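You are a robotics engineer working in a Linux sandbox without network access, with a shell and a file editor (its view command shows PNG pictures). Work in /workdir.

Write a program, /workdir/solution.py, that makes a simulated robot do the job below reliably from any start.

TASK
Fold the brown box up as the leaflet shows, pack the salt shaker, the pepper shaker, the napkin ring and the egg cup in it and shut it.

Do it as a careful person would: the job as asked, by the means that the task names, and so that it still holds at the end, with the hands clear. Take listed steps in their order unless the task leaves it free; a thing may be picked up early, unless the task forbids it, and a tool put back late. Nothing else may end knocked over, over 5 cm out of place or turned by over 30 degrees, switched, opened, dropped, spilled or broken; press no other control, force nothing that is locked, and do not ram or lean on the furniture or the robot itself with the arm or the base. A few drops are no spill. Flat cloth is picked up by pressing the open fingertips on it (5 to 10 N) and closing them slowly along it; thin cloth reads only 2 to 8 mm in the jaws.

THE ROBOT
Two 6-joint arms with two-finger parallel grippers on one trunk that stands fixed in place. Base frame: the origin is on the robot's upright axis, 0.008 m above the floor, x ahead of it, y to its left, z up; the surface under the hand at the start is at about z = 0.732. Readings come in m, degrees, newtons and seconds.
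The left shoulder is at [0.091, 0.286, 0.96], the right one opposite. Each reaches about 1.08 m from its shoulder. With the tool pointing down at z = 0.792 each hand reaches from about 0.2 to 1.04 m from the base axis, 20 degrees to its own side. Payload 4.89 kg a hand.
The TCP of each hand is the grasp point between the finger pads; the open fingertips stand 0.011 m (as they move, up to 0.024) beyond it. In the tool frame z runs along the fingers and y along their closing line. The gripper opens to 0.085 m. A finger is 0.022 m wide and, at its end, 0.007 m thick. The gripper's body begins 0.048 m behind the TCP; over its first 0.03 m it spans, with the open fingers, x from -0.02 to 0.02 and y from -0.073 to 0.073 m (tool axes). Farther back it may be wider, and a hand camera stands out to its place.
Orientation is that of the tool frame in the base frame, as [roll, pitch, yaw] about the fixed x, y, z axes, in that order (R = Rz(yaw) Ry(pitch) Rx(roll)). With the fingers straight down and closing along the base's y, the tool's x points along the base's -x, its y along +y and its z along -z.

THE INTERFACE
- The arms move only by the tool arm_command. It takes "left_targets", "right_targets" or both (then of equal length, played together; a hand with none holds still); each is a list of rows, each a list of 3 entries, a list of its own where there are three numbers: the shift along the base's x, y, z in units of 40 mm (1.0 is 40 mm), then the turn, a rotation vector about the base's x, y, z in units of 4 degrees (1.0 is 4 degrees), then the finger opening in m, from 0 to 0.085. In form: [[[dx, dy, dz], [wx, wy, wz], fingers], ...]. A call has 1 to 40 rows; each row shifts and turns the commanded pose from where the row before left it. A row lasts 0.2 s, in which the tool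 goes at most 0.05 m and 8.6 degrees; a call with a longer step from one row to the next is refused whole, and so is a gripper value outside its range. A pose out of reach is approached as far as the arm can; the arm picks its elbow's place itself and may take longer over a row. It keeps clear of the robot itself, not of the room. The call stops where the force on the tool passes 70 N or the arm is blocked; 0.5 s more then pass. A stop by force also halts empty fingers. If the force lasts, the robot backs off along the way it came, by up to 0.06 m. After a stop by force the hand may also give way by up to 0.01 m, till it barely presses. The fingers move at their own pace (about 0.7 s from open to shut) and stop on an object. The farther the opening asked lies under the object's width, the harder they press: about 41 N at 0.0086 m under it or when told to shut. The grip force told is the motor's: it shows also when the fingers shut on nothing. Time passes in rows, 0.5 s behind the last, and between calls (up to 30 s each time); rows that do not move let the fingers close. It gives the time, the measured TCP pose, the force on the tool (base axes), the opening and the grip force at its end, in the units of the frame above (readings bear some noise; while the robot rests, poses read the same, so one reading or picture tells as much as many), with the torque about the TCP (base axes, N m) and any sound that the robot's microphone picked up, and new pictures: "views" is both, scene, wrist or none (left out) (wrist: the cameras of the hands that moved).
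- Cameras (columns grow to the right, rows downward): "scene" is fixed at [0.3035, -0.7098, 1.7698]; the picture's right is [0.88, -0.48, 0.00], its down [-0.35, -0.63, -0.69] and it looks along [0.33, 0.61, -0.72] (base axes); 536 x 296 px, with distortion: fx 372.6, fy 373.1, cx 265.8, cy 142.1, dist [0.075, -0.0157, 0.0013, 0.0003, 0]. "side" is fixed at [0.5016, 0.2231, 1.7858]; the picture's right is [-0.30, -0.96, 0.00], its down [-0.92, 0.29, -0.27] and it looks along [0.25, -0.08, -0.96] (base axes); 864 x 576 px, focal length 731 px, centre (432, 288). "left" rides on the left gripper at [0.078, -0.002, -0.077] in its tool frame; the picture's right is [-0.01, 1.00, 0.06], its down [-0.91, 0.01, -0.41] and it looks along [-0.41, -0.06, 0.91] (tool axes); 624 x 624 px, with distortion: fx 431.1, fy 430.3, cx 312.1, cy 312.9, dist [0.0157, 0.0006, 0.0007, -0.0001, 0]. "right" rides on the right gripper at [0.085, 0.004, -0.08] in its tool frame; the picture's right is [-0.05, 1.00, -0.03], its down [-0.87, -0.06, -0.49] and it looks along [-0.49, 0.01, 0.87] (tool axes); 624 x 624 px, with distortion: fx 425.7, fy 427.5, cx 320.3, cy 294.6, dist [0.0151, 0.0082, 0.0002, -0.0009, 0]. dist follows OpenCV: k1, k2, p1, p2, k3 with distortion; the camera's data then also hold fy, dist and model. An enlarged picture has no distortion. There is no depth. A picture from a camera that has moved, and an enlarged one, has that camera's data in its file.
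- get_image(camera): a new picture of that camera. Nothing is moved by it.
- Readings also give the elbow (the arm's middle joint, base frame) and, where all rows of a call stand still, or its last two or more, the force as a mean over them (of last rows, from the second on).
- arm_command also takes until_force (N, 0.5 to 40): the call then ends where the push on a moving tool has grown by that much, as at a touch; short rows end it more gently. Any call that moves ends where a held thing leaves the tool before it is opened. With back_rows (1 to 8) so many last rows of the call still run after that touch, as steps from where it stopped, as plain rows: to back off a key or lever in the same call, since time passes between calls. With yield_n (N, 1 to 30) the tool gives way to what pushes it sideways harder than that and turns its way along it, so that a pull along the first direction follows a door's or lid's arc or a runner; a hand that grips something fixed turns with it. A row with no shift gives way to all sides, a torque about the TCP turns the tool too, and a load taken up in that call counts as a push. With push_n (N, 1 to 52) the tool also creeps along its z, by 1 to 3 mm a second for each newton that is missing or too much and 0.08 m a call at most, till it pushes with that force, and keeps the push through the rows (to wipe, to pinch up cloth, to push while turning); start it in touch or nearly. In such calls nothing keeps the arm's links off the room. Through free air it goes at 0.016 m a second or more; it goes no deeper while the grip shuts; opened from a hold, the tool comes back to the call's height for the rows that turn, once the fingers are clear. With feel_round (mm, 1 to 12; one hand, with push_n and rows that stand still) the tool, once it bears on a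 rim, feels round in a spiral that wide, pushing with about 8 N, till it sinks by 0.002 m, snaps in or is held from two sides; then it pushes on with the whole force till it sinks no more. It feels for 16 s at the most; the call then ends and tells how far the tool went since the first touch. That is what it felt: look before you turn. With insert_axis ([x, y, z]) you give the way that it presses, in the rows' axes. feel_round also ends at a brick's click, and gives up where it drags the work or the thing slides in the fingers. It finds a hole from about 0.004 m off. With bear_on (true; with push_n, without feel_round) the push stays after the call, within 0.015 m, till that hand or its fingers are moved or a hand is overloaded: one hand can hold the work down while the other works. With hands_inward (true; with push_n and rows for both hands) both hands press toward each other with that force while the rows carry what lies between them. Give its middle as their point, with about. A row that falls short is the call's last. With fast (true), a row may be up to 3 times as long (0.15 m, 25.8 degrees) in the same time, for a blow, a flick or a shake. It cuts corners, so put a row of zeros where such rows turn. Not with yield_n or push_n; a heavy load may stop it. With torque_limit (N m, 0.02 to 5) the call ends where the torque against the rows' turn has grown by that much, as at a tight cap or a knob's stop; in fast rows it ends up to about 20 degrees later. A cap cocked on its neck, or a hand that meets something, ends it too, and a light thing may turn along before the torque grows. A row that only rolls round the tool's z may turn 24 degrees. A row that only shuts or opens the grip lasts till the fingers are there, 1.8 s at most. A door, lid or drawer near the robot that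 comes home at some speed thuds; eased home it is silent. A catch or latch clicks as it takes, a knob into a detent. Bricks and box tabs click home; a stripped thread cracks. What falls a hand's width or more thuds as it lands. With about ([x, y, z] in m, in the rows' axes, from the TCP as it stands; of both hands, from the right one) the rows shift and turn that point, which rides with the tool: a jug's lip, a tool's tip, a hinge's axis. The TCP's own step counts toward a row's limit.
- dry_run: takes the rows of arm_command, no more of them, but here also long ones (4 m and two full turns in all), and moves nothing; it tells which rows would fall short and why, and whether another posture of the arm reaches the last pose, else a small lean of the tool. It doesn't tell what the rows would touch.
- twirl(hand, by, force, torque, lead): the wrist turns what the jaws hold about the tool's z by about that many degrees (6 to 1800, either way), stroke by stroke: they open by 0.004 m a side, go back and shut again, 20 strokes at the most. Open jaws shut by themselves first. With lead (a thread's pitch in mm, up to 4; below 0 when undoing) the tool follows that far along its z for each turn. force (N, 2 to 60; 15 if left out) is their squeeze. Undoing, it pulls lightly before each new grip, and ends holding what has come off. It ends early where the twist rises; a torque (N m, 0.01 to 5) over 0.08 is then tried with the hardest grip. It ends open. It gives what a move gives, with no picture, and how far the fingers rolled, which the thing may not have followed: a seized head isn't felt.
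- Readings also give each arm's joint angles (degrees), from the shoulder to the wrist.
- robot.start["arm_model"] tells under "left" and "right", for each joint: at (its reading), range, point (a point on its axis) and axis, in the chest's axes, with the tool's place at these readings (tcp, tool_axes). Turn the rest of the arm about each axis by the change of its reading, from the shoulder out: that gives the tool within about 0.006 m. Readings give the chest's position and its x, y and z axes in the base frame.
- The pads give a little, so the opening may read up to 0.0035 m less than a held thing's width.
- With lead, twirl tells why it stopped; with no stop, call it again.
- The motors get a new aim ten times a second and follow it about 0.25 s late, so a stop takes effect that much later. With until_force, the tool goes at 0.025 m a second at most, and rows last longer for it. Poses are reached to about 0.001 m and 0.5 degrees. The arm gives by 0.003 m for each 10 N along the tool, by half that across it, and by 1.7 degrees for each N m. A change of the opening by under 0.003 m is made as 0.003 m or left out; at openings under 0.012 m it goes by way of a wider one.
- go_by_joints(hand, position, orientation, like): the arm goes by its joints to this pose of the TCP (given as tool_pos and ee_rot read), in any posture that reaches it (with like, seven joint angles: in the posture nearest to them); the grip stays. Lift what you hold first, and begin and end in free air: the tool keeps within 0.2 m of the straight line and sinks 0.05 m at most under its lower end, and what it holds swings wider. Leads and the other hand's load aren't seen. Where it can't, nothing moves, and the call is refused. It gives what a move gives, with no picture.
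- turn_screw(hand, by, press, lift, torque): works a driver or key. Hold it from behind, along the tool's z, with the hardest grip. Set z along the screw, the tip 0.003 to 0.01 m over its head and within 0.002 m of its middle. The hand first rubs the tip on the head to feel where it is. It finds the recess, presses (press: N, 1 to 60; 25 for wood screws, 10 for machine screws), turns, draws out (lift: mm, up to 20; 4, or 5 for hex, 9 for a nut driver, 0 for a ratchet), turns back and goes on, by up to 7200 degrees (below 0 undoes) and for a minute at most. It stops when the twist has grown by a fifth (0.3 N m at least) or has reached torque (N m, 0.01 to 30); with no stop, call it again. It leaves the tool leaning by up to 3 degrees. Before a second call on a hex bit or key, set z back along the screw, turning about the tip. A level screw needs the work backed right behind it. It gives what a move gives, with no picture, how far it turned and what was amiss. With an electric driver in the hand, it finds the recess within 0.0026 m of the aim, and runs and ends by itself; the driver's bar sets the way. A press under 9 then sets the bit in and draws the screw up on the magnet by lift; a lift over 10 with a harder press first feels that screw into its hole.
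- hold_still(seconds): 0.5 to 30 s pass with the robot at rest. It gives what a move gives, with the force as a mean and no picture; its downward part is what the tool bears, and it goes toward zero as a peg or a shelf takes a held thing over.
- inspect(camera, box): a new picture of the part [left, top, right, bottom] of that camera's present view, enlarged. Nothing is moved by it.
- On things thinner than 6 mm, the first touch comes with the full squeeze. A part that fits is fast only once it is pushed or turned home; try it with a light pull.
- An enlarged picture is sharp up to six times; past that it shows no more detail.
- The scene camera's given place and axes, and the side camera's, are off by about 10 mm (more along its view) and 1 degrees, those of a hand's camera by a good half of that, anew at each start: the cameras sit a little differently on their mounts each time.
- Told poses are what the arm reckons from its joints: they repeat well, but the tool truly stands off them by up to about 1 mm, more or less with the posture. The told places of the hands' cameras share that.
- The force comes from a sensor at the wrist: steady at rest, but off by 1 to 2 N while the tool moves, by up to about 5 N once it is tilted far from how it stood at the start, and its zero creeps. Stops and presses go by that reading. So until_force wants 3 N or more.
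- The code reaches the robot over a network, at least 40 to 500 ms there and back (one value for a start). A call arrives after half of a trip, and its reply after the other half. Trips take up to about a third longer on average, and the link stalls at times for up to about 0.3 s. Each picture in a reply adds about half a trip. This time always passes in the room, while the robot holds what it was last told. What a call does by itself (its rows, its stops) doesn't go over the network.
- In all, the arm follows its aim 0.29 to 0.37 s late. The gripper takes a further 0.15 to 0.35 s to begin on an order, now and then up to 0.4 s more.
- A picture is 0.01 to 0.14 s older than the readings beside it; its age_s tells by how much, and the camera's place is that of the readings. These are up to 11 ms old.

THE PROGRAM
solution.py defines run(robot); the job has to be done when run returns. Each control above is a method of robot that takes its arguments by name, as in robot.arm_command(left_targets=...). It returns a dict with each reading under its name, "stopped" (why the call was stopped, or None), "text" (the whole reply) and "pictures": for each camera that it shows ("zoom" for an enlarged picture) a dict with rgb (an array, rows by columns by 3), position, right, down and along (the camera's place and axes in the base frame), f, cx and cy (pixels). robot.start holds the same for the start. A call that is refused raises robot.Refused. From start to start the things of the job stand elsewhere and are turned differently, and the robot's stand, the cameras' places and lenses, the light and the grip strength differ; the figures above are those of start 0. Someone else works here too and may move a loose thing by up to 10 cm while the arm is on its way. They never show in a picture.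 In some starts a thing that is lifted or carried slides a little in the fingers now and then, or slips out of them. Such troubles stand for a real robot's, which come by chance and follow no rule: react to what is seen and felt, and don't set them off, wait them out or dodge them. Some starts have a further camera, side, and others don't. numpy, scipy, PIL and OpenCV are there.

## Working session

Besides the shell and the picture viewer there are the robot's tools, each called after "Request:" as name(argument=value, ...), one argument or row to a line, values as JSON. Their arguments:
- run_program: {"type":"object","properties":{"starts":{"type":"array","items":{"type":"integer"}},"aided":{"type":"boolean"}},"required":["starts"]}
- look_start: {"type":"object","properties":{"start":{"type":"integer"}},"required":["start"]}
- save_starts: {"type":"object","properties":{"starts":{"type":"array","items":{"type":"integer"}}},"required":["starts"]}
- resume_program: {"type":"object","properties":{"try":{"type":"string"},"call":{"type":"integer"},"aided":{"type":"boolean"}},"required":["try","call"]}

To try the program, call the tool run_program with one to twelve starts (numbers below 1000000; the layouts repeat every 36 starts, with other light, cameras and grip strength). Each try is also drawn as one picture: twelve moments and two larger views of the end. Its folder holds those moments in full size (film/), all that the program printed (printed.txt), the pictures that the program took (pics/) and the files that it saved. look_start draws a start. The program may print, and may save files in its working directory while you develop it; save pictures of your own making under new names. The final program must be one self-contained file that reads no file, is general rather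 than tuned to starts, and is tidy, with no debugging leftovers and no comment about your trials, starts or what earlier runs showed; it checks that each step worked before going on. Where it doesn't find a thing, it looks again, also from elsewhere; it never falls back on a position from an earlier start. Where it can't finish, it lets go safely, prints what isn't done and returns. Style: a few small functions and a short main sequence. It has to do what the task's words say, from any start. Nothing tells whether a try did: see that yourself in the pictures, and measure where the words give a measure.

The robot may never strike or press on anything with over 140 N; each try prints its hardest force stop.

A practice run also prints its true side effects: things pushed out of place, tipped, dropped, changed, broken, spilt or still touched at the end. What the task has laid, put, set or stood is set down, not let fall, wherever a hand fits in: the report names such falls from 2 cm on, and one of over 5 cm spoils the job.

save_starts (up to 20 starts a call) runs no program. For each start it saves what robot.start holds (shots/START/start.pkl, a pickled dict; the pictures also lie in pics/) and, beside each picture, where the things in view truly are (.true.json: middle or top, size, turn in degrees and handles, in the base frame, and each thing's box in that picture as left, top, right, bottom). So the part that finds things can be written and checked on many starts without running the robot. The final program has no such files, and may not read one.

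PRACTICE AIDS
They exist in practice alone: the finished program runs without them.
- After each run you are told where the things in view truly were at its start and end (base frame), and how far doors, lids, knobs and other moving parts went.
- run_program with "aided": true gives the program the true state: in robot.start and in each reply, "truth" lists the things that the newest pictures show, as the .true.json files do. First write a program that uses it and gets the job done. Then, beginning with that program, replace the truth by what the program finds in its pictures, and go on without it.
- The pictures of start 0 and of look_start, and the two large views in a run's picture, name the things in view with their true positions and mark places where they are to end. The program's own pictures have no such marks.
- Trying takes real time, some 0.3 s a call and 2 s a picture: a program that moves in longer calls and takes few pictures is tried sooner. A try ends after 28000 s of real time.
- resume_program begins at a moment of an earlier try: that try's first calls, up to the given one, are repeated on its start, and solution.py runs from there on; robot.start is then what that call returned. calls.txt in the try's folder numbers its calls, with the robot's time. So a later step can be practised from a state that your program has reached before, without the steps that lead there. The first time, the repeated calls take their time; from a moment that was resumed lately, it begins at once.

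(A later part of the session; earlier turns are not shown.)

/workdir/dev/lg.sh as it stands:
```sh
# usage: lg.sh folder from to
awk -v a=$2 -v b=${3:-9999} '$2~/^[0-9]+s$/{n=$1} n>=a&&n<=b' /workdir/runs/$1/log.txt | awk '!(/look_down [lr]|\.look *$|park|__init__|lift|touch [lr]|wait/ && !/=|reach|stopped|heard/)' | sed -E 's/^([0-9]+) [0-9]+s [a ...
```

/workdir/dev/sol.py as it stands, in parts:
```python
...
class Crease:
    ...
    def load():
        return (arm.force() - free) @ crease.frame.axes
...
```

```bash
cd /workdir && cat src/b_vision.py src/c_place.py
```

```text
# ---------------------------------------------------------------- seeing the table and the box

CELL = 5
GRID = np.stack(np.meshgrid(np.arange(100, 1300, CELL), np.arange(-650, 950, CELL), indexing="ij"), -1).astype(float)


def level(points, z):
    return np.concatenate([points[..., :2], np.full(points.shape[:-1] + (1,), z)], -1)


def lookup(chart, points):
    """Values of a chart over GRID at these places."""
    cells = np.moveaxis((points[..., :2] - GRID[0, 0]) / CELL, -1, 0)
    return ndimage.map_coordinates(chart, cells, order=1, mode="nearest")


class View:
    """A picture of a hand's camera, its colours taken relative to the table's."""

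    def __init__(self, arm, picture):
        self.arm, self.picture, self.pose = arm, picture, arm.measured()
        self.axes = np.array([picture[key] for key in ("right", "down", "along")]).T
        self.place = vec(*picture["position"]) * 1000
        red, green, blue = np.log(cv2.GaussianBlur(np.float32(picture["rgb"]), (0, 0), 1.2) + 4).transpose(2, 0, 1)
        colour = np.dstack([red - green, blue - green, green])
        self.colour = (colour - self.table_colour(colour[::4, ::4].reshape(-1, 3))).transpose(2, 0, 1)
        red, blue, light = self.colour
        self.warmth = np.expm1(red) * np.exp(light)
        self.masks = {"table": (abs(red) < 0.11) & (abs(blue) < 0.13) & (light > -0.7),
                      "card": (red > 0.2) & (red - blue > 0.3) & (blue > -0.42) & (light > -0.75)}

    def thing_mask(self, name, ignored=()):
        """Whole patches of the thing's colour (cream, leaf green, reddish brown, yellow), but for where the
        finger pads and the ignored bodies, given by their corners, show."""
        red, blue, light = self.colour
        redness = red / self.arm.card_red
        mask = {"salt shaker": (abs(redness - 0.62) < 0.22) & (blue > -0.1) & (light > -0.1),
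                "pepper shaker": (red < 0.15) & (red + blue < -0.25),
                "napkin ring": (red > self.arm.card_red + 0.09) & (blue > -red) & (light < 0.2),
                "egg cup": (redness > 0.7) & (blue < -0.1 - red) & (light > -0.9)}[name]
        labels, _ = ndimage.label(cv2.medianBlur(np.uint8(mask), 5))
        mask = np.uint8(~np.isin(labels, np.r_[0, labels[0], labels[-1], labels[:, 0], labels[:, -1]]))
        tip, axes, gap = self.pose
        pad = np.array([(x, gap / 2 + y, z) for x in (-13, 13) for y in (-1, 8) for z in (-40, 2)])
        for corners in (tip + pad @ axes.T, tip + pad * (1, -1, 1) @ axes.T, *ignored):
            cv2.fillConvexPoly(mask, cv2.convexHull(np.int32(self.project(corners))), 0)
        return mask

    def table_colour(self, colours):
        """The green table's colour in this picture."""
        colours = colours[colours[:, 2] > np.median(colours[:, 2]) - 0.5]
        if self.arm.table_colour is None:
            greenness = -colours[:, 0] - colours[:, 1]
            self.arm.table_colour = np.median(colours[greenness > np.percentile(greenness, 90) - 0.1], 0)
        alike = np.linalg.norm(colours[:, :2] - self.arm.table_colour[:2], axis=1) < 0.1
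        return np.median(colours[alike], 0) if alike.sum() > 300 else self.arm.table_colour

    def project(self, points):
        picture, error = self.picture, self.arm.mount_error
        seen = ((points - self.place) @ self.axes + error[:3]) @ turn("xyz", error[3:6]) * (1, 1, 1 + error[6])
        x, y = np.moveaxis(np.clip(seen[..., :2] / np.maximum(seen[..., 2:], 1), -1.2, 1.2), -1, 0)
        k1, k2, p1, p2, k3 = picture.get("dist", np.zeros(5))
        r = x * x + y * y
        gain = 1 + r * (k1 + r * (k2 + r * k3)) + 2 * (p1 * y + p2 * x)
        return np.stack([picture["f"] * (x * gain + p2 * r) + picture["cx"],
                         picture.get("fy", picture["f"]) * (y * gain + p1 * r) + picture["cy"]], -1)

    def sample(self, image, points):
        """The image's values where these points show, and 0 for those outside it."""
        pixels = np.moveaxis(self.project(points)[..., ::-1], -1, 0)
        return ndimage.map_coordinates(np.float32(image), pixels, order=1)

    def cast(self, points, z):
        """Where the lines of sight through these points meet the height z."""
        return self.place + (points - self.place) * (self.place[2] - z) / (self.place[2] - points[..., 2:])

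    def silhouette(self, shape, box, cell):
        """The part of the table that the shape hides, as a square chart centred on the box."""
        half = round(380 / cell)
        chart = np.zeros((2 * half + 1, 2 * half + 1), np.uint8)
        for panel in shape:
            corners = (self.cast(box.out(panel), box.origin[2]) - box.origin)[:, 1::-1] / cell + half
            cv2.fillPoly(chart, [np.int32(corners * 16)], 1, shift=4)
        return chart


def chart_of(views, kind, z):
    """In how many views each cell of GRID shows this kind of surface."""
    return sum(view.sample(view.masks[kind], level(GRID, z)) for view in views)


def find_table(views, z):
    """The frame of the table's near corner at the wall, with x along the wall."""
    top = ndimage.binary_opening(chart_of(views, "table", z) > 0.5, np.ones((3, 3)))
    labels, _ = ndimage.label(top)
    cells = GRID[top & (np.bincount(labels.ravel())[labels] > 1000)]
    if not len(cells):
        raise Failed("the table is not to be seen")
    outline = cv2.convexHull(np.float32(cells))[:, 0]
    rim = np.concatenate([np.linspace(a, b, int(np.linalg.norm(b - a) / CELL))
                          for a, b in zip(outline, np.roll(outline, 1, 0))])

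    def corner(yaw):
        x, y, _ = Frame(yaw=yaw).into(level(rim, z)).T
        support = np.exp((x.min() - x) / 8).sum() + np.exp((y - y.max()) / 8).sum()
        return support, Frame(z=z, yaw=yaw).child(x.min(), y.max())
    return max(map(corner, np.arange(-30, 30, 0.5)), key=lambda found: found[0])[1]


def search_box(views, shape, near, yaws, table):
    """The pose in which the shape covers the most card and the least bare table."""
    z = near.origin[2]
    x, y, _ = np.moveaxis(table.into(level(GRID, z)), -1, 0)
    votes = np.clip(chart_of(views, "card", z) - chart_of(views, "table", z), -1, 1) * (x > 0) * (y < 0)

    def best_place(yaw):
        outline = views[0].silhouette(shape, Frame(*near.origin, yaw), CELL)
        score = cv2.filter2D(np.float32(votes), -1, np.float32(outline), borderType=cv2.BORDER_CONSTANT)
        return score.max(), Frame(*GRID.reshape(-1, 2)[score.argmax()], z, yaw)
    return max(map(best_place, yaws), key=lambda found: found[0])[1]


def match_edges(view, shape, box, reach):
    """Points of the shape's outline, the card's edges found near them and their normals in the picture."""
    z = box.origin[2]
    sides = [np.linspace(a, b, int(np.linalg.norm(b - a) / 5) + 2)[1:]
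             for panel in shape for a, b in zip(panel, np.roll(panel, 1, 0))]
    points = box.out(np.concatenate([side[:-1] for side in sides]))
    feet = view.cast(points, z)
    along = view.cast(box.out(np.concatenate([side[1:] for side in sides])), z) - feet
    along /= np.linalg.norm(along, axis=1, keepdims=True) + 1e-9
    normals = np.cross(along, (0, 0, 1))
    outline = view.silhouette(shape, box, 1).astype(int)
    behind, ahead = (ndimage.map_coordinates(outline, (feet + d * normals - box.origin)[:, :2].T + 380, order=0)
                     for d in (-3, 3))
    normals *= (behind - ahead)[:, None]
    rays = feet[:, None] + normals[:, None] * np.arange(-reach - 5, reach + 5.1, 0.5)[:, None]
    card, table = (view.sample(view.masks[kind], rays) > 0.5 for kind in ("card", "table"))
    valid = card[:, :-20] & table[:, 20:]
    fall = -ndimage.gaussian_filter1d(view.sample(view.warmth, rays), 1.5, order=1)
    kept = np.flatnonzero(valid.any(1))
    window = kept[:, None], (fall[:, 10:-10] * valid)[kept].argmax(1)[:, None] + np.arange(5, 16)
    weights = np.maximum(fall[window], 1e-6)[..., None] ** 2
    found = (rays[window] * weights).sum(1) / weights.sum(1)
    pixels = view.project(found)
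    across = (view.project(found + along[kept]) - pixels)[:, ::-1] * (1, -1)
    return points[kept], pixels, across / np.linalg.norm(across, axis=1, keepdims=True)


def fit_box(views, shape, box, height_doubt=0.01, mount_doubt=0.001):
    """Lays the shape's outline on the card's edges; with doubts, also finds the table's height and the
    cameras' true mounts. Returns the box and how many points of its outline were matched."""
    arms = list(dict.fromkeys(view.arm for view in views))
    start = np.concatenate([box.origin, [box.yaw]] + [arm.mount_error for arm in arms])
    doubt = vec(50, 50, height_doubt, 20, *np.tile(vec(4, 4, 10, 0.6, 0.6, 0.6, 0.015) * mount_doubt, len(arms)))

    def adopt(change):
        values = start + change * doubt
        for arm, error in zip(arms, values[4:].reshape(-1, 7)):
            arm.mount_error = error
        return Frame(*values[:4])

    def misses(change):
        trial = adopt(change)
        off = np.concatenate([((view.project(trial.out(box.into(points))) - pixels) * normals).sum(1)
                              for view, (points, pixels, normals) in zip(views, matches)])
        return np.concatenate([change, off / (1 + (4 * off / reach) ** 2) ** 0.25])
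    change = np.zeros(len(start))
    for reach in (16, 8, 3):
        matches = [match_edges(view, shape, box, reach) for view in views]
        result = least_squares(misses, change, max_nfev=15)
        change = result.x
        box = adopt(change)
    return box, int((abs(result.fun[len(start):]) < 1.35).sum())


# ---------------------------------------------------------------- seeing the things

THINGS = {"salt shaker": 26, "pepper shaker": 23, "napkin ring": 20, "egg cup": 33}  # heights of their seen middles


def blobs(view, mask, z):
    """A chart of how well each cell shows a small patch of the mask."""
    own = view.sample(mask, level(GRID, z))
    labels, _ = ndimage.label(own > 0.3)
    own *= np.bincount(labels.ravel())[labels] * CELL ** 2 < 5000
    own = (own + ndimage.grey_closing(own, 7)) / 2
    return ndimage.gaussian_filter(own, 2.5) - ndimage.gaussian_filter(own, 7)


def blob_middle(view, mask, middle):
    """The middle of the patch of the mask that lies about this place."""
    offsets = level(np.moveaxis(np.mgrid[-32:33, -32:33], 0, -1), 0)
    for _ in range(3):
        own = ndimage.binary_opening(view.sample(mask, middle + offsets) > 0.5, np.ones((3, 3)))
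        own &= np.linalg.norm(offsets, axis=-1) < 32
        if own.sum() > 50:
            hull = cv2.moments(cv2.convexHull(np.float32(offsets[own, :2])))
            middle = middle + vec(hull["m10"], hull["m01"], 0) / hull["m00"]
    return middle


def find_thing(views, name, table_z, likely, walls=()):
    """The thing's foot, given a chart of how likely each place is, or None if these views do not show it."""
    z = table_z + THINGS[name]
    brown = name == "napkin ring"  # shaded card walls and the gleam inside the egg cup have its colour
    masks = {view: view.thing_mask(name, walls if brown else ()) for view in views}
    scores = {view: np.maximum(blobs(view, masks[view], z), 0) for view in views}
    if brown:
        for view in views:
            scores[view] *= blobs(view, view.thing_mask("egg cup"), z) < 0.15
    cell = np.unravel_index((np.linalg.norm([*scores.values()], 3, axis=0) * likely).argmax(), likely.shape)
    found = [blob_middle(view, masks[view], vec(*GRID[cell], z)) for view in views if scores[view][cell] > 0.2]
    return level(np.median(found, 0), table_z) if found else None


# ---------------------------------------------------------------- the work place

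REACH, FULL_REACH = 795, 812  # from the shoulder to the forearm's end, with the elbow bent and nearly straight
TRUNK = 165  # how far the trunk stands out at the table's height
SHUTTING_YAW = -3  # with the box turned so, the left wrist passes the right elbow as the lid comes up
ROUGH_TABLE_HEIGHT = 740  # where the search for it by camera and touch begins


def survey(rig, ahead=0):
    """Both cameras' views of the whole table."""
    views = []
    for x, y, camera in ((420, 190, 180), (480, 190, 265), (720, 130, 220), (600, 170, 90)):
        rig.move({arm: [Pose(vec(x + ahead, y * arm.side, 1120), hand(camera * arm.side), 85)] * 3 for arm in rig.arms})
        views += [arm.look() for arm in rig.arms]
    return views


class Scene:
    """Where the table, the box and the things are, and how much room there is about them."""

    def __init__(self, rig):
        self.views = [arm.look() for arm in rig.arms] + survey(rig)
        try:
            self.read(ROUGH_TABLE_HEIGHT, 10)
        except Failed:
            self.views += survey(rig, 60)
            self.read(ROUGH_TABLE_HEIGHT, 10)

    def read(self, z, doubt):
        """Finds everything in the survey's views, given the table's height and how doubtful that is."""
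        table = find_table(self.views, z)
        box = search_box(self.views, BLANK, table, range(-180, 180, 4), table)
        self.box, matched = fit_box(self.views, BLANK, box, height_doubt=doubt, mount_doubt=1)
        if matched < 200:
            raise Failed("the flat box is not to be seen")
        z = self.box.origin[2]
        self.table = find_table(self.views, z)
        floor = self.box.out(level(np.mgrid[-290:190:10, -80:81:10].reshape(2, -1).T, CARD))
        for arm in {view.arm for view in self.views}:
            reds = np.concatenate([view.sample(view.colour[0], floor) for view in self.views if view.arm is arm])
            arm.card_red = np.median(reds[reds > 0.2])
        x, y, _ = np.moveaxis(self.box.into(level(GRID, z)), -1, 0)
        under_box = (abs(x + 74) < 280) & (abs(y) < np.interp(x, (-305, -285, 148, 150), (95, 152, 152, 98)))
        before_table = self.table.into(level(GRID, z))[..., 0] < 20
        free = ((chart_of(self.views, "table", z) > 0.5) | under_box | before_table) & (GRID[..., 0] > TRUNK)
        fixed = ndimage.binary_opening(~free, np.ones((12, 12)))
        fixed = ndimage.binary_dilation(fixed, iterations=4, mask=~free)
        self.room = CELL * (ndimage.distance_transform_edt(~fixed) - ndimage.distance_transform_edt(fixed))
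        self.likely = {name: 1.0 * (self.room > -10) * ~before_table for name in THINGS}
        self.things = {name: find_thing(self.views, name, z, self.likely[name] * ~under_box) for name in THINGS}

    def clearance(self):
        """A chart of the distance to whatever stands on the table."""
        feet = [foot for foot in self.things.values() if foot is not None]
        return np.min([self.room] + [np.linalg.norm(GRID - foot[:2], axis=-1) - 23 for foot in feet], 0)

    def reaches(self, arm, tips, axes, reach=REACH):
        """Whether the arm gets its fingertips to these places with its wrist clear of the wall."""
        wrist, stretch = arm.wrist(np.array(tips), axes)
        return stretch.max() < reach and self.table.into(wrist)[..., 1].max() < -70

    def locate(self, views, shape, rest=()):
        """Finds the box anew; returns how far it is from where it was thought to be."""
        old = self.box
        guess = search_box(views, [*shape, *rest], old, old.yaw + np.arange(-44, 45, 4), self.table)
        self.box, matched = max((fit_box(views, shape, box) for box in (old, guess)), key=lambda fit: fit[1])
        if matched < 30:
            self.box = old
            raise Failed("the box is lost from sight")
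        return np.linalg.norm(self.box.origin - old.origin) + 2 * abs(self.box.yaw - old.yaw)


# ---------------------------------------------------------------- laying the blank out

MIDDLE = -74  # of the blank, along its x
WORK_ZONE = vec((-347, 85), (-200, 235), (60, 235), (200, 165), (265, 110),
                (265, -110), (200, -165), (60, -235), (-200, -235), (-347, -85))


def border(corners):
    return np.concatenate([np.linspace(a, b, int(np.linalg.norm(b - a) / 20) + 1, endpoint=False)
                           for a, b in zip(corners, np.roll(corners, 1, 0))])


def plan_drag(scene):
    """Poses that take the blank, clear of everything, to where it lies lid first with room for both hands."""
    clearance, table = scene.clearance(), scene.table
    here = scene.box.child(MIDDLE, 0)
    steps = [np.arange(min(0, (low - now) // size), max(0, (high - now) // size) + 1)
             for now, low, high, size in ((here.origin[0], 400, 850, 10), (here.origin[1], -250, 300, 10),
                                          (here.yaw, min(here.yaw, 0) - 15, max(here.yaw, 0) + 15, 3))]
    middles = here.origin + level(10 * np.stack(np.meshgrid(*steps[:2], indexing="ij"), -1), 0)
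    toll, to_go = [], []
    for yaw in here.yaw + 3 * steps[2]:
        blank = Frame(yaw=yaw).child(-MIDDLE, 0)
        gap, zone = (lookup(clearance, middles[:, :, None] + blank.out(level(border(outline), 0))).min(-1)
                     for outline in (BLANK[0], WORK_ZONE))
        floor = middles + blank.origin
        depth, side, _ = np.moveaxis(table.into(floor), -1, 0)
        toll.append(1 + (np.maximum(30 - gap, 0) / 6) ** 2 + np.maximum(75 - table.into(middles)[..., 0], 0))
        to_go.append(np.linalg.norm(floor[..., :2] - (560, 0), axis=-1) + 30 * abs(yaw - table.yaw / 2)
                     + 10 * (np.maximum(-zone, 0) + np.maximum(175 - depth, 0) + np.maximum(side + 490, 0)))
    toll, goal = np.dstack(toll), np.dstack(to_go)
    to_go = np.where(goal == goal.min(), 0, 1e9)
    for _ in range(150):
        to_go = np.minimum(to_go, toll + ndimage.grey_erosion(
            to_go, structure=-np.linalg.norm(np.mgrid[-1:2, -1:2, -1:2], axis=0), mode="nearest"))
    moves = np.mgrid[-1:2, -1:2, -1:2].reshape(3, -1).T
    path = [np.array([-int(axis[0]) for axis in steps])]
    while to_go[tuple(path[-1])] > 0 and len(path) < 150:
        around = np.clip(path[-1] + moves, 0, np.array(to_go.shape) - 1)
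        path.append(around[(to_go[tuple(around.T)] + np.linalg.norm(moves, axis=1)).argmin()])
    path = (np.array(path) - path[0]) * vec(10, 10, 3)
    path[1:-1] = (path[:-2] + path[1:-1] + path[2:]) / 3
    return [Frame(*here.origin + (x, y, 0), here.yaw + yaw).child(-MIDDLE, 0) for x, y, yaw in path]


def drag_spots(rig, scene, path):
    """Two spots of the blank, as far apart as may be, that the hands can press on all along the path."""
    clearance = scene.clearance()
    spots = [(x, y * side, CARD) for side in (1, -1)
             for x, y in ((172, 60), (110, 116), (0, 118), (-110, 116), (-235, 108), (-270, 55), (-322, 50), (0, 50))]
    tracks = [np.array([frame.out(spot) for frame in path]) for spot in spots]
    tracks = [track for track in tracks
              if scene.table.into(track)[:, 0].min() > 35 and lookup(clearance, track).min() > 45
              and lookup(scene.room, track).min() > 70]
    lefts, rights = ([track for track in tracks if scene.reaches(arm, [track, track + (0, 0, 90)], hand(180))]
                     for arm in rig.arms)
    pairs = [(left, right) for left in lefts for right in rights if (left - right)[:, 1].min() > 150]
    return max(pairs, key=lambda pair: np.linalg.norm(pair[0][0] - pair[1][0]), default=None)


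def touch(arm, pose, doubt=12):
    """Lowers the hand to the pose till it touches; returns the fingertips' height."""
    arm.go(raised(pose, doubt), step=25)
    if not arm.go(raised(pose, -doubt), step=2, until_force=4):
        raise Failed("there is nothing under the hand")
    return arm.measured().tip[2]


def lift(arm, z):
    arm.shift((0, 0, z - arm.aim.tip[2]), step=25)
    arm.resync()


def look_down(rig, scene, height, camera):
    """Both cameras' views of the box from above it."""
    x, y, z = scene.box.child(MIDDLE / 2, 0).origin
    back, aside = unit(camera) * (0.45 * height - 50)
    rig.move({arm: [Pose(vec(np.clip(x + back, 400, 680), min(y, 60) + arm.side * max(aside, 130), z + height),
                         hand(camera * arm.side), 85)] * 3 for arm in rig.arms})
    for arm in rig.arms:
        arm.resync()
    return [arm.look() for arm in rig.arms]


def find_box(rig, scene, shape=TRAY, rest=BEHIND_TRAY, height=260, camera=90):
    """Finds the box from above, if need be after a search of the whole table. Returns the views."""
    views = look_down(rig, scene, height, camera)
    try:
        scene.locate(views, shape, rest)
    except Failed:
        scene.locate(survey(rig), shape, rest)
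        views = look_down(rig, scene, height, camera)
        scene.locate(views, shape, rest)
    print("tray", scene.box.origin, scene.box.yaw)  #D
    return views


def drag(rig, scene, path):
    """Presses both hands' fingertips on the blank and slides it along the first part of the path."""
    for count in (14, 10, 6, 3):
        tracks = drag_spots(rig, scene, path[:count])
        if tracks:
            break
    else:
        raise Failed("the blank lies where the hands cannot slide it")
    yaws = vec(*(frame.yaw for frame in path[:count]))
    poses = {arm: [Pose(tip, hand(180 + yaw - yaws.mean()), 0) for tip, yaw in zip(track, yaws)]
             for arm, track in zip(rig.arms, tracks)}
    rig.move({arm: [raised(poses[arm][0], 90)] for arm in rig.arms})
    for arm in rig.arms:
        depth = touch(arm, poses[arm][0]) - poses[arm][0].tip[2]
        poses[arm] = [raised(pose, depth - 3.5) for pose in poses[arm]]
    rig.move(poses, step=8)
    rig.move({arm: [raised(arm.aim, 90)] for arm in rig.arms}, step=25)


def feel_height(rig, scene, doubt):
    """The table's height, by touching the blank."""
    spots = [scene.box.out((x, y, CARD)) for x, y in ((0, 0), (0, 70), (0, -70), (-200, 0))]
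    for spot in spots:
        for arm in rig.arms:
            if scene.reaches(arm, [spot, spot + (0, 0, 150)], hand(180)):
                above = Pose(spot + (0, 0, 150), hand(180), 0)
                aside = Pose(vec(500, min(spot[1] - 300 * arm.side, 220), above.tip[2] + 100), hand(180), 0)
                rig.move({arm: [above], rig.other(arm): [aside]})
                z = touch(arm, raised(above, -150), doubt) - CARD
                lift(arm, above.tip[2])
                return z
    raise Failed("the blank is out of reach")


def lay_out(rig, scene):
    """Slides the blank till its lid points at the robot, and measures the cameras' mounts on it."""
    scene.read(feel_height(rig, scene, 38), 0.01)
    for _ in range(14):
        find_box(rig, scene, BLANK, (), 330, 180)
        path = plan_drag(scene)
        print("at", scene.box.origin, scene.box.yaw, len(path), path[:14][-1].origin, path[:14][-1].yaw)  #D
        if len(path) > 2:
            drag(rig, scene, path)
            continue
        scene.box.origin[2] = scene.table.origin[2] = feel_height(rig, scene, 12)
        views = [view for height, camera in ((150, 180), (150, 90), (350, 90), (350, 180))
                 for view in look_down(rig, scene, height, camera)]
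        if scene.locate(views[-2:], BLANK) < 10:
            scene.box, _ = fit_box(views, BLANK, scene.box, mount_doubt=1)
            print("cal", scene.box.origin, scene.box.yaw, *[a.mount_error * ([1] * 6 + [100]) for a in rig.arms])  #D
            return
    raise Failed("the blank does not slide into place")
```

```bash
cd /workdir && ls runs | tail -12 && sh dev/lg.sh 055_start40052 0 100 | cut -c1-220
```

```text
049_start40052
049_start40055
049_start40058
049_start40061
049_start40064
049_start40067
050_start40052
051_start40052
052_start40052
053_start40052
054_start40052
055_start40052
0 757s  brown=573,8,748,87,0 napkin=566,73,763,160,0 lf=58 wt=79 l=61 iw=100 bw=90 fw=90 llw=98 rlw=96 lfe=90 ls=89 rs=90 box=1017,35,879,-93,0 
box [569.3   9.3 746.4] -3.249618792749992 {'salt shaker': array([ 21.7, -39.4]), 'pepper shaker': array([-38.5,  32.1]), 'napkin ring': array([18.3, 29.8]), 'egg cup': array([-40.1, -35.6])
1 tuck_lid_in l 434,17,856.5 w85 F0,0,2 
2 tuck_lid_in l 471,15,782.8 w85 F0,0,1 
3 tuck_lid_in r 605,8,825.3 w72 F2,-1,4 brown=571,8,748,87,0 napkin=564,73,764,160,1 bw=86 lf=102 l=75 touch
4 tuck_lid_in l 329,23,1006.9 w85 F0,0,1 
5 tuck_lid_in r 607,7,846.6 w70 F0,-1,-1 brown=565,8,748,87,0 napkin=558,73,763,160,0 lf=68 l=71 stopped in row 7 (right hand): the held thing left the tool; the commanded pose is now the me
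6 tuck_lid_in r 654,4,936.5 w70 F-1,0,0 lf=60 l=41 bw=46 
8 look salt=583,-30,770,77,0 pepper=525,45,770,23,0 egg=523,-26,770,-121,0 rbe=87 lbe=86 
tray [564.7   9.6 746.4] -3.7646873212059284
out [np.float32(3867.4604), np.float32(4428.6763)]
10 open_lid l 565,9,1005.9 w0 F0,0,0 r 544,-320,1006.5 w0 F0,0,-1 
11 open_lid l 324,26,771.7 w0 F0,1,0 l=11 lf=58 bw=0 rbe=85 
13 lift l 325,26,1006.7 w0 F0,0,0 l=16 
tray [564.7   9.5 746.4] -3.6690560903273353
packed [array([ 22.6, -39.2]), array([-41.6,  31.8]), array([-8. , 53.3]), array([-40.1, -35.9])]
17 bring_lid_over l 236,30,964.1 w0 F0,0,1 r 679,2,856.2 w0 F0,0,-1 
18 bring_lid_over r 664,3,779.8 w0 F1,0,-1 
19 bring_lid_over l 236,31,784.2 w0 F0,1,1 
20 bring_lid_over l 518,10,892.3 w0 F-3,1,5 brown=572,7,748,87,0 salt=590,-32,770,77,0 pepper=531,43,770,23,0 napkin=565,72,763,160,0 egg=529,-28,770,-121,0 l=61 lf=60 llw=101 rlw=98 ls=91 s
Traceback (most recent call last):
  File "/workdir/dev/proxy.py", line 38, in run
    try: main(p)
         ~~~~^^^
  File "solution.py", line 11, in main
    sol.shut(rig,scene)
    ~~~~~~~~^^^^^^^^^^^
  File "/workdir/dev/sol.py", line 1204, in shut
    bring_lid_over(rig, scene.box)
    ~~~~~~~~~~~~~~^^^^^^^^^^^^^^^^
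  File "/workdir/dev/sol.py", line 1157, in bring_lid_over
    left.go(back.pose(205, 38, 22, 0), *[sweep_pose(back, angle) for angle in np.linspace(20, 132, 22)], step=20)
    ~~~~~~~^^^^^^^^^^^^^^^^^^^^^^^^^^^^^^^^^^^^^^^^^^^^^^^^^^^^^^^^^^^^^^^^^^^^^^^^^^^^^^^^^^^^^^^^^^^^^^^^^^^^^^
  File "/workdir/dev/sol.py", line 166, in go
    return self.rig.move({self: poses}, **options)
           ~~~~~~~~~~~~~^^^^^^^^^^^^^^^^^^^^^^^^^^
  File "/workdir/dev/sol.py", line 115, in move
    raise Failed("a hand ran into something")
sol.Failed: a hand ran into something
```

```bash
cd /workdir && grep -E '^(1[0-9]|20) ' runs/055_start40052/log.txt; ls runs/055_start40052 runs/055_start40052/film; cat runs/055_start40052/printed.txt | tail -5; sed -n '/^class Crease/,/^def /p' src/d_fold.py
```

```text
10 786s shut.open_lid l 565,9,1005.9 w0 F-0,0,0 r 544,-320,1006.5 w0 F0,-0,-1 
11 793s shut.open_lid l 324,26,771.7 w0 F-0,1,0 l=11 lf=58 bw=0 rbe=85 
12 804s open_lid.wait l 325,26,771.9 w0 F0,0,1 r 544,-319,1006.4 w0 F-0,-0,-1 
13 807s open_lid.lift l 325,26,1006.7 w0 F0,0,-0 l=16 
14 810s find_box.look_down l 528,142,1006.8 w85 F-0,0,-0 r 528,-118,1006.2 w85 F-0,-1,-1 
15 0s look_down.look 
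16 0s look_down.look 
17 814s shut.bring_lid_over l 236,30,964.1 w0 F0,0,1 r 679,2,856.2 w0 F-0,-0,-1 
18 816s shut.bring_lid_over r 664,3,779.8 w0 F1,-0,-1 
19 818s shut.bring_lid_over l 236,31,784.2 w0 F-0,1,1 
20 824s shut.bring_lid_over l 518,10,892.3 w0 F-3,1,5 brown=572,7,748,87,0 salt=590,-32,770,77,0 pepper=531,43,770,23,0 napkin=565,72,763,160,0 egg=529,-28,770,-121,0 l=61 lf=60 llw=101 rlw=98 ls=91 stopped in row 25 (left hand): the force on the tool passed its limit at 74 N (the readings are from after the 
runs/055_start40052:
calls.txt
film
film.png
log.txt
pics
printed.txt
replies.pkl
solution.py

runs/055_start40052/film:
00_756s.png
01_756s.png
02_756s.png
03_804s.png
04_804s.png
05_804s.png
06_804s.png
07_804s.png
08_804s.png
09_824s.png
10_824s.png
11_824s.png
    return self.rig.move({self: poses}, **options)
           ~~~~~~~~~~~~~^^^^^^^^^^^^^^^^^^^^^^^^^^
  File "/workdir/dev/sol.py", line 115, in move
    raise Failed("a hand ran into something")
sol.Failed: a hand ran into something
class Crease:
    """An arm at work on a panel: places are how far out from the crease, and how high."""

    def __init__(self, arm, frame, length, camera=90):
        self.arm, self.frame, self.length, self.camera = arm, frame, length, camera * arm.side

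    def pose(self, out, z, lean, gap):
        """Puts the inner edge of the outer fingertip at this place, with the wrist leant outward."""
        cos, sin = unit(lean)
        return self.frame.pose((out - cos * gap / 2, 0, z + sin * gap / 2), hand(self.camera, lean), gap)

    def felt(self, lean):
        tip, _, gap = self.arm.measured()
        return self.frame.into(tip)[::2] + unit(-lean) * gap / 2


def park(arm, box, x=0, camera=180):
```

```bash
cd /workdir && for f in runs/044_*; do echo $f; grep -E 'bring_lid_over|tuck_lid_in' $f/log.txt | sed -E 's/^([0-9]+) [0-9]+s [a-z_<>]+\./\1 /' | sed -n '4p;6p' | cut -c1-260; done
```

```text
runs/044_start11
runs/044_start150
runs/044_start158
runs/044_start160
runs/044_start161
runs/044_start164
runs/044_start168
runs/044_start169
runs/044_start171
runs/044_start173
runs/044_start177
runs/044_start178
```

```bash
cd /workdir && tail -32 runs/044_start11/log.txt | cut -c1-230; for f in runs/044_*; do python - <<E
import re
bw=l=None
for line in open('$f/log.txt'):
    if 'shut' in line: print('$f',bw,l); break
    m=re.search(r' bw=(-?\d+)',line); bw=m[1] if m else bw
    m=re.search(r' l=(-?\d+)',line); l=m[1] if m else l
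E
done
```

```text
down [-1.2  0.9  0.1]
360 759s put.set_gap l 528,52,754.0 w50 F0,-1,1 
361 760s put.lift l 528,52,842.5 w50 F0,-1,-0 
362 762s pack.put l 528,52,892.4 w50 F1,-1,-1 
363 763s pack l 573,164,912.5 w62 F1,-1,-0 
364 766s find_box.look_down l 529,146,992.3 w85 F1,-1,0 r 528,-113,992.7 w85 F1,-2,1 
365 0s look_down.look 
366 0s look_down.look 
tray [565.1  14.  732.4] -3.0889055480606524
packed [array([23.7, 35.1]), array([ 25.1, -36.6]), array([-36.6, -33.3]), array([-37.9,  35.4])]
367 770s shut.close_lid l 237,32,950.5 w0 F1,-2,-0 r 681,7,842.1 w0 F1,-1,1 
368 772s shut.close_lid r 666,8,765.7 w0 F0,-1,2 
369 773s shut.close_lid l 237,31,771.0 w0 F0,-2,0 brown=569,14,734,87,0 salt=592,50,755,146,0 pepper=590,-24,755,141,0 napkin=530,-19,750,-171,0 egg=532,51,756,63,0 lf=62 l=-2 
370 779s shut.close_lid l 526,16,847.2 w0 F-1,-1,2 l=37 lf=57 bw=90 
371 781s shut.close_lid r 706,6,902.0 w0 F0,-1,1 lbe=90 rbe=90 
372 783s shut.close_lid l 519,16,814.6 w0 F-0,-2,3 l=53 
373 784s shut.close_lid r 628,10,882.0 w70 F1,-1,1 
374 786s shut.close_lid r 629,10,847.8 w70 F0,-1,2 l=61 
375 787s shut.close_lid l 494,17,844.0 w0 F-0,-2,-0 pepper=592,-24,755,141,0 
376 790s shut.close_lid l 431,21,842.9 w85 F0,-2,0 brown=571,13,734,87,0 
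377 792s shut.close_lid l 466,19,768.6 w85 F-0,-2,-0 
378 797s shut.close_lid r 605,11,798.9 w70 F3,-1,2 brown=567,13,734,87,0 salt=590,50,755,145,0 pepper=589,-24,755,141,0 napkin=527,-19,750,-170,0 egg=529,51,756,63,0 bw=87 lf=97 l=82 
379 800s shut.close_lid r 612,10,792.3 w70 F1,-2,3 brown=569,13,734,87,0 salt=593,49,755,145,0 pepper=592,-24,755,141,0 napkin=530,-20,750,-170,0 egg=532,51,756,63,0 l=93 lf=87 
380 810s close_lid.wait l 466,19,768.7 w85 F-0,-1,-0 r 612,10,791.9 w70 F1,-2,2 
381 812s shut.close_lid r 611,11,811.8 w70 F0,-1,1 
382 813s shut.close_lid l 447,20,768.6 w85 F1,-1,0 
383 814s shut.close_lid l 447,20,868.5 w85 F0,-1,-1 r 612,11,911.7 w70 F1,-2,0 
384 818s find_box.look_down l 528,145,992.6 w85 F0,-1,-1 r 529,-115,992.2 w85 F1,-1,1 
385 0s look_down.look 
386 0s look_down.look 
tray [564.9  13.3 732.4] -3.1435935484151876
out [np.float32(0.0), np.float32(0.0)]
runs/044_start11 19 None
runs/044_start150 25 0
runs/044_start158 26 0
runs/044_start160 23 0
runs/044_start161 25 0
runs/044_start164 25 0
runs/044_start168 25 0
runs/044_start169 26 0
runs/044_start171 23 0
runs/044_start173 22 0
runs/044_start177 25 0
runs/044_start178 26 0
```

View /workdir/runs/055_start40052/film.png

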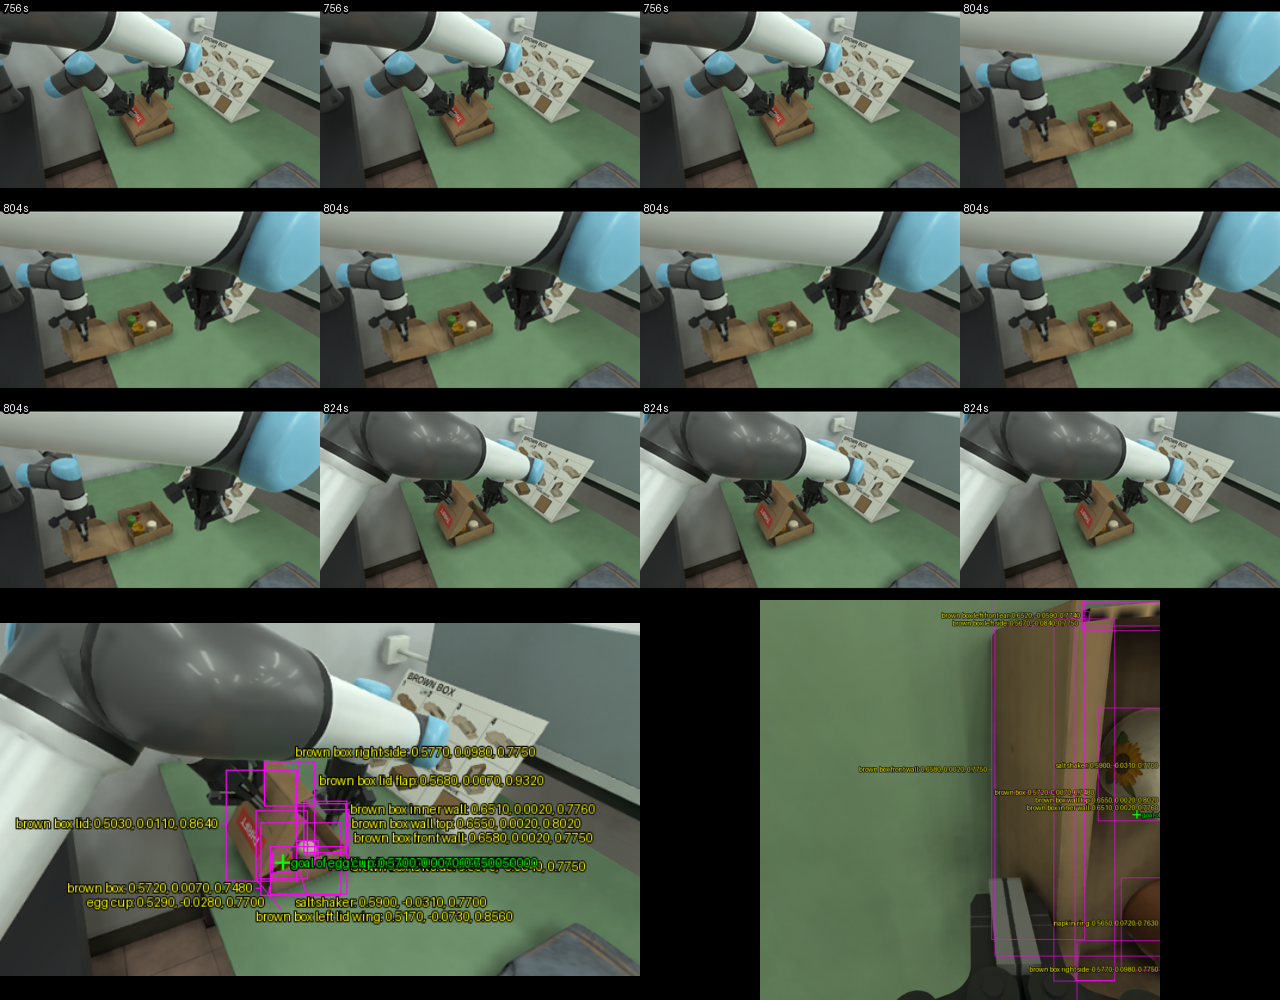

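```bash
cd /workdir/dev && cat arms.py; cat kin.py | head -60; python - <<E
import pickle
R=pickle.load(open('../runs/055_start40052/replies.pkl','rb'))
print(R[20][2]['text']); print(len(R[20][1]['left_targets']))
for k,t in R[20][4].items(): print(k,t.get('centre'),t.get('now'))
E
sed -n '366,382p' ../runs/049_start40052/calls.txt | cut -c1-200
```

```text
import pickle, numpy as np
from kin import *
np.set_printoptions(precision=1,suppress=True,linewidth=200)
NAMES=['upper','elbow','fore','w1','w2','hand','cam']
def caps(h,q):
    t,R,P,A=fk(h,q); P=P*1000; t=t*1000; P[6]=t-242*R[:,2]
    a=(P[5]-P[4]); a/=np.linalg.norm(a); b=(P[6]-P[5]); b/=np.linalg.norm(b); z=R[:,2]
    el=P[3]+a*((P[1]-P[3])@a)
    return [(P[1],el,54),(el+a*30,P[3]-a*10,58),(P[3],P[4],40),(P[4]-a*20,P[5],40),(P[5]-b*20,P[6],40),(P[6]-z*20,t-z*70,40),(t+R@[80,0,-100],t+R@[-40,0,-100],25)]
def dist(L,R):
    s=np.linspace(0,1,25)[:,None]
    D=np.array([[np.linalg.norm((a+(b-a)*s)[:,None]-(c+(d-c)*s),axis=-1).min()-r-q for c,d,q in R] for a,b,r in L])
    i,j=np.unravel_index(D.argmin(),D.shape); return D.min(),NAMES[i],NAMES[j]
def track(folder):
    """(call, stack, left pose, right pose, ql, qr) for each row"""
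    Rr=pickle.load(open(folder+'/replies.pkl','rb')); out=[]; prev=Rr[0][2]
    for n,(name,kw,r,st,T) in enumerate(Rr):
        if name=='arm_command':
            cur={h:[np.array(prev[h+'_tool_pos']),Rot.from_euler('xyz',prev[h+'_ee_rot'],degrees=True).as_matrix()] for h in('left','right')}
            k=len(kw.get('left_targets') or kw['right_targets'])
            for i in range(k):
                for h in cur:
                    if h+'_targets' in kw:
                        s,w,_=kw[h+'_targets'][i]; cur[h]=[cur[h][0]+np.array(s)*.04,Rot.from_rotvec(np.radians(w)*4).as_matrix()@cur[h][1]]
                out.append((n,i,'.'.join(st[-2:]),cur['left'],cur['right'],prev['left_joint angles'],prev['right_joint angles'],i==k-1))
        if 'left_tool_pos' in r: prev=r
    return out,Rr
if __name__=='__main__':
    import sys
    for f in sys.argv[1:]:
        T,Rr=track(f); best={}
        for n,i,st,l,r,ql,qr,last in T:
            if i%3 and not last: continue
            d=dist(caps('left',ik('left',*l,ql)[0]),caps('right',ik('right',*r,qr)[0]))
            if d[0]<best.get((n,st),[50])[0]: best[n,st]=(round(d[0]),*d[1:],i)
        print(f); [print('  ',k,v) for k,v in best.items()]
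import pickle, json, glob, numpy as np, cv2
from scipy.spatial.transform import Rotation as Rot
from scipy.optimize import least_squares
AM=pickle.load(open('/workdir/shots/0/start.pkl','rb'))['arm_model']
def fk(h,q):
    m=AM[h]; R=np.eye(3); t=np.array([0,0,.96]); P=[];A=[]
    for p,a,d in zip(np.array(m['point']),np.array(m['axis']),np.radians(np.array(q)-m['at'])):
        P.append(R@p+t); A.append(R@a); r=Rot.from_rotvec(a*d).as_matrix(); t=t+R@(p-r@p); R=R@r
    return R@m['tcp']+t,R@np.array(m['tool_axes']).T,np.array(P),np.array(A)
def ik(h,p,R,q0=None):
    m=AM[h]; I=[0,1,3,4,5,6]; rg=np.array(m['range'])[I]; full=lambda v:np.insert(v,2,0)
    def f(v):
        a,B,*_=fk(h,full(v)); return np.r_[a-p,.2*Rot.from_matrix(B@R.T).as_rotvec()]
    r=least_squares(f,np.clip(np.array(m['at'] if q0 is None else q0)[I],rg[:,0]+.01,rg[:,1]-.01),bounds=rg.T,x_scale=50,max_nfev=60)
    return full(r.x),np.linalg.norm(r.fun)*1000
def truth(n):
    T={}
    for f in glob.glob(f'/workdir/shots/{n}/pics/*.true.json'):
        for t in json.load(open(f))['things']: T[t['name']]=t
    return T
def proj(c,P):
    d=P-c['position']; w=d@c['along']; x=(d@c['right'])/w; y=(d@c['down'])/w
    if 'dist' in c:
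        k1,k2,p1,p2,k3=c['dist']; r=np.minimum(x*x+y*y,2); g=1+k1*r+k2*r*r
        x,y=x*g+2*p1*x*y+p2*(r+2*x*x),y*g+p1*(r+2*y*y)+2*p2*x*y
    return (c['f']*x+c['cx']).astype('f'),(c.get('fy',c['f'])*y+c['cy']).astype('f')
time_s: 824.1
left_tool_pos: [0.5047, 0.0108, 0.9125]
left_ee_rot: [146.4, 0.5, 86.5]
left_force: [-2.7, 1.1, 5.3]
left_moment: [-0.03, 0.11, -0.02]
left_width: 0.0
left_gripper_force: 0.1
left_joint angles: [36.7, 19.6, 0.0, 119.2, 168.1, 107.3, -61.2]
left_elbow: [0.1698, 0.329, 1.3599]
right_tool_pos: [0.6751, 0.0008, 0.8044]
right_ee_rot: [165.7, 0.5, -94.0]
right_force: [2.6, 0.1, -0.8]
right_moment: [-0.01, 0.04, -0.04]
right_width: 0.0
right_gripper_force: 19.7
right_joint angles: [21.9, 50.7, 0.0, 64.7, 102.7, 83.4, -64.9]
right_elbow: [0.363, -0.2909, 1.2291]
left joints allow a turn about the tool's z of: [110.0, -230.0]
chest position: [0.0003, -0.0005, 0.96]
chest axes: [[1.0, -0.0002, 0.0], [0.0002, 1.0, 0.0003], [0.0, -0.0003, 1.0]]
stops so far: 1, the hardest at 74 N
stopped in row 25 (left hand): the force on the tool passed its limit at 74 N (the readings are from after the stop); the commanded pose is now the measured one
25
brown box [0.572, 0.007, 0.748] None
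napkin ring [0.565, 0.072, 0.763] None
brown box lid flap [0.568, 0.007, 0.932] 59.6
brown box wall top [0.655, 0.002, 0.802] 78.3
brown box lid [0.503, 0.011, 0.864] 60.9
brown box inner wall [0.651, 0.002, 0.776] 100.8
brown box back wall [0.453, 0.015, 0.748] 0.0
brown box front wall [0.658, 0.002, 0.775] 90.4
brown box left lid wing [0.517, -0.073, 0.856] 100.7
brown box right lid wing [0.527, 0.094, 0.856] 98.5
brown box left front ear [0.652, -0.059, 0.774] 89.9
brown box left side [0.567, -0.084, 0.775] 91.4
brown box right side [0.577, 0.098, 0.775] 91.4
box leaflet [1.017, 0.035, 0.879] None
salt shaker [0.59, -0.032, 0.77] None
brown box inside None None
pepper shaker [0.531, 0.043, 0.77] None
egg cup [0.529, -0.028, 0.77] None
brown box right back ear [0.484, 0.076, 0.775] 84.8
brown box left back ear [0.477, -0.049, 0.775] 86.3
folded grey jeans [0.761, -0.496, 0.785] None
366 736.5 s get_image
367 736.7 s get_image
368 739.7 s arm_command
369 741.5 s arm_command
370 743.1 s arm_command
371 748.8 s arm_command
372 750.7 s arm_command
373 752.6 s arm_command
374 754.1 s arm_command
375 755.8 s arm_command
376 756.6 s arm_command
377 759.7 s arm_command
378 761.8 s arm_command
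379 766.7 s arm_command
380 769.8 s arm_command
381 780.3 s hold_still
382 781.8 s arm_command
```

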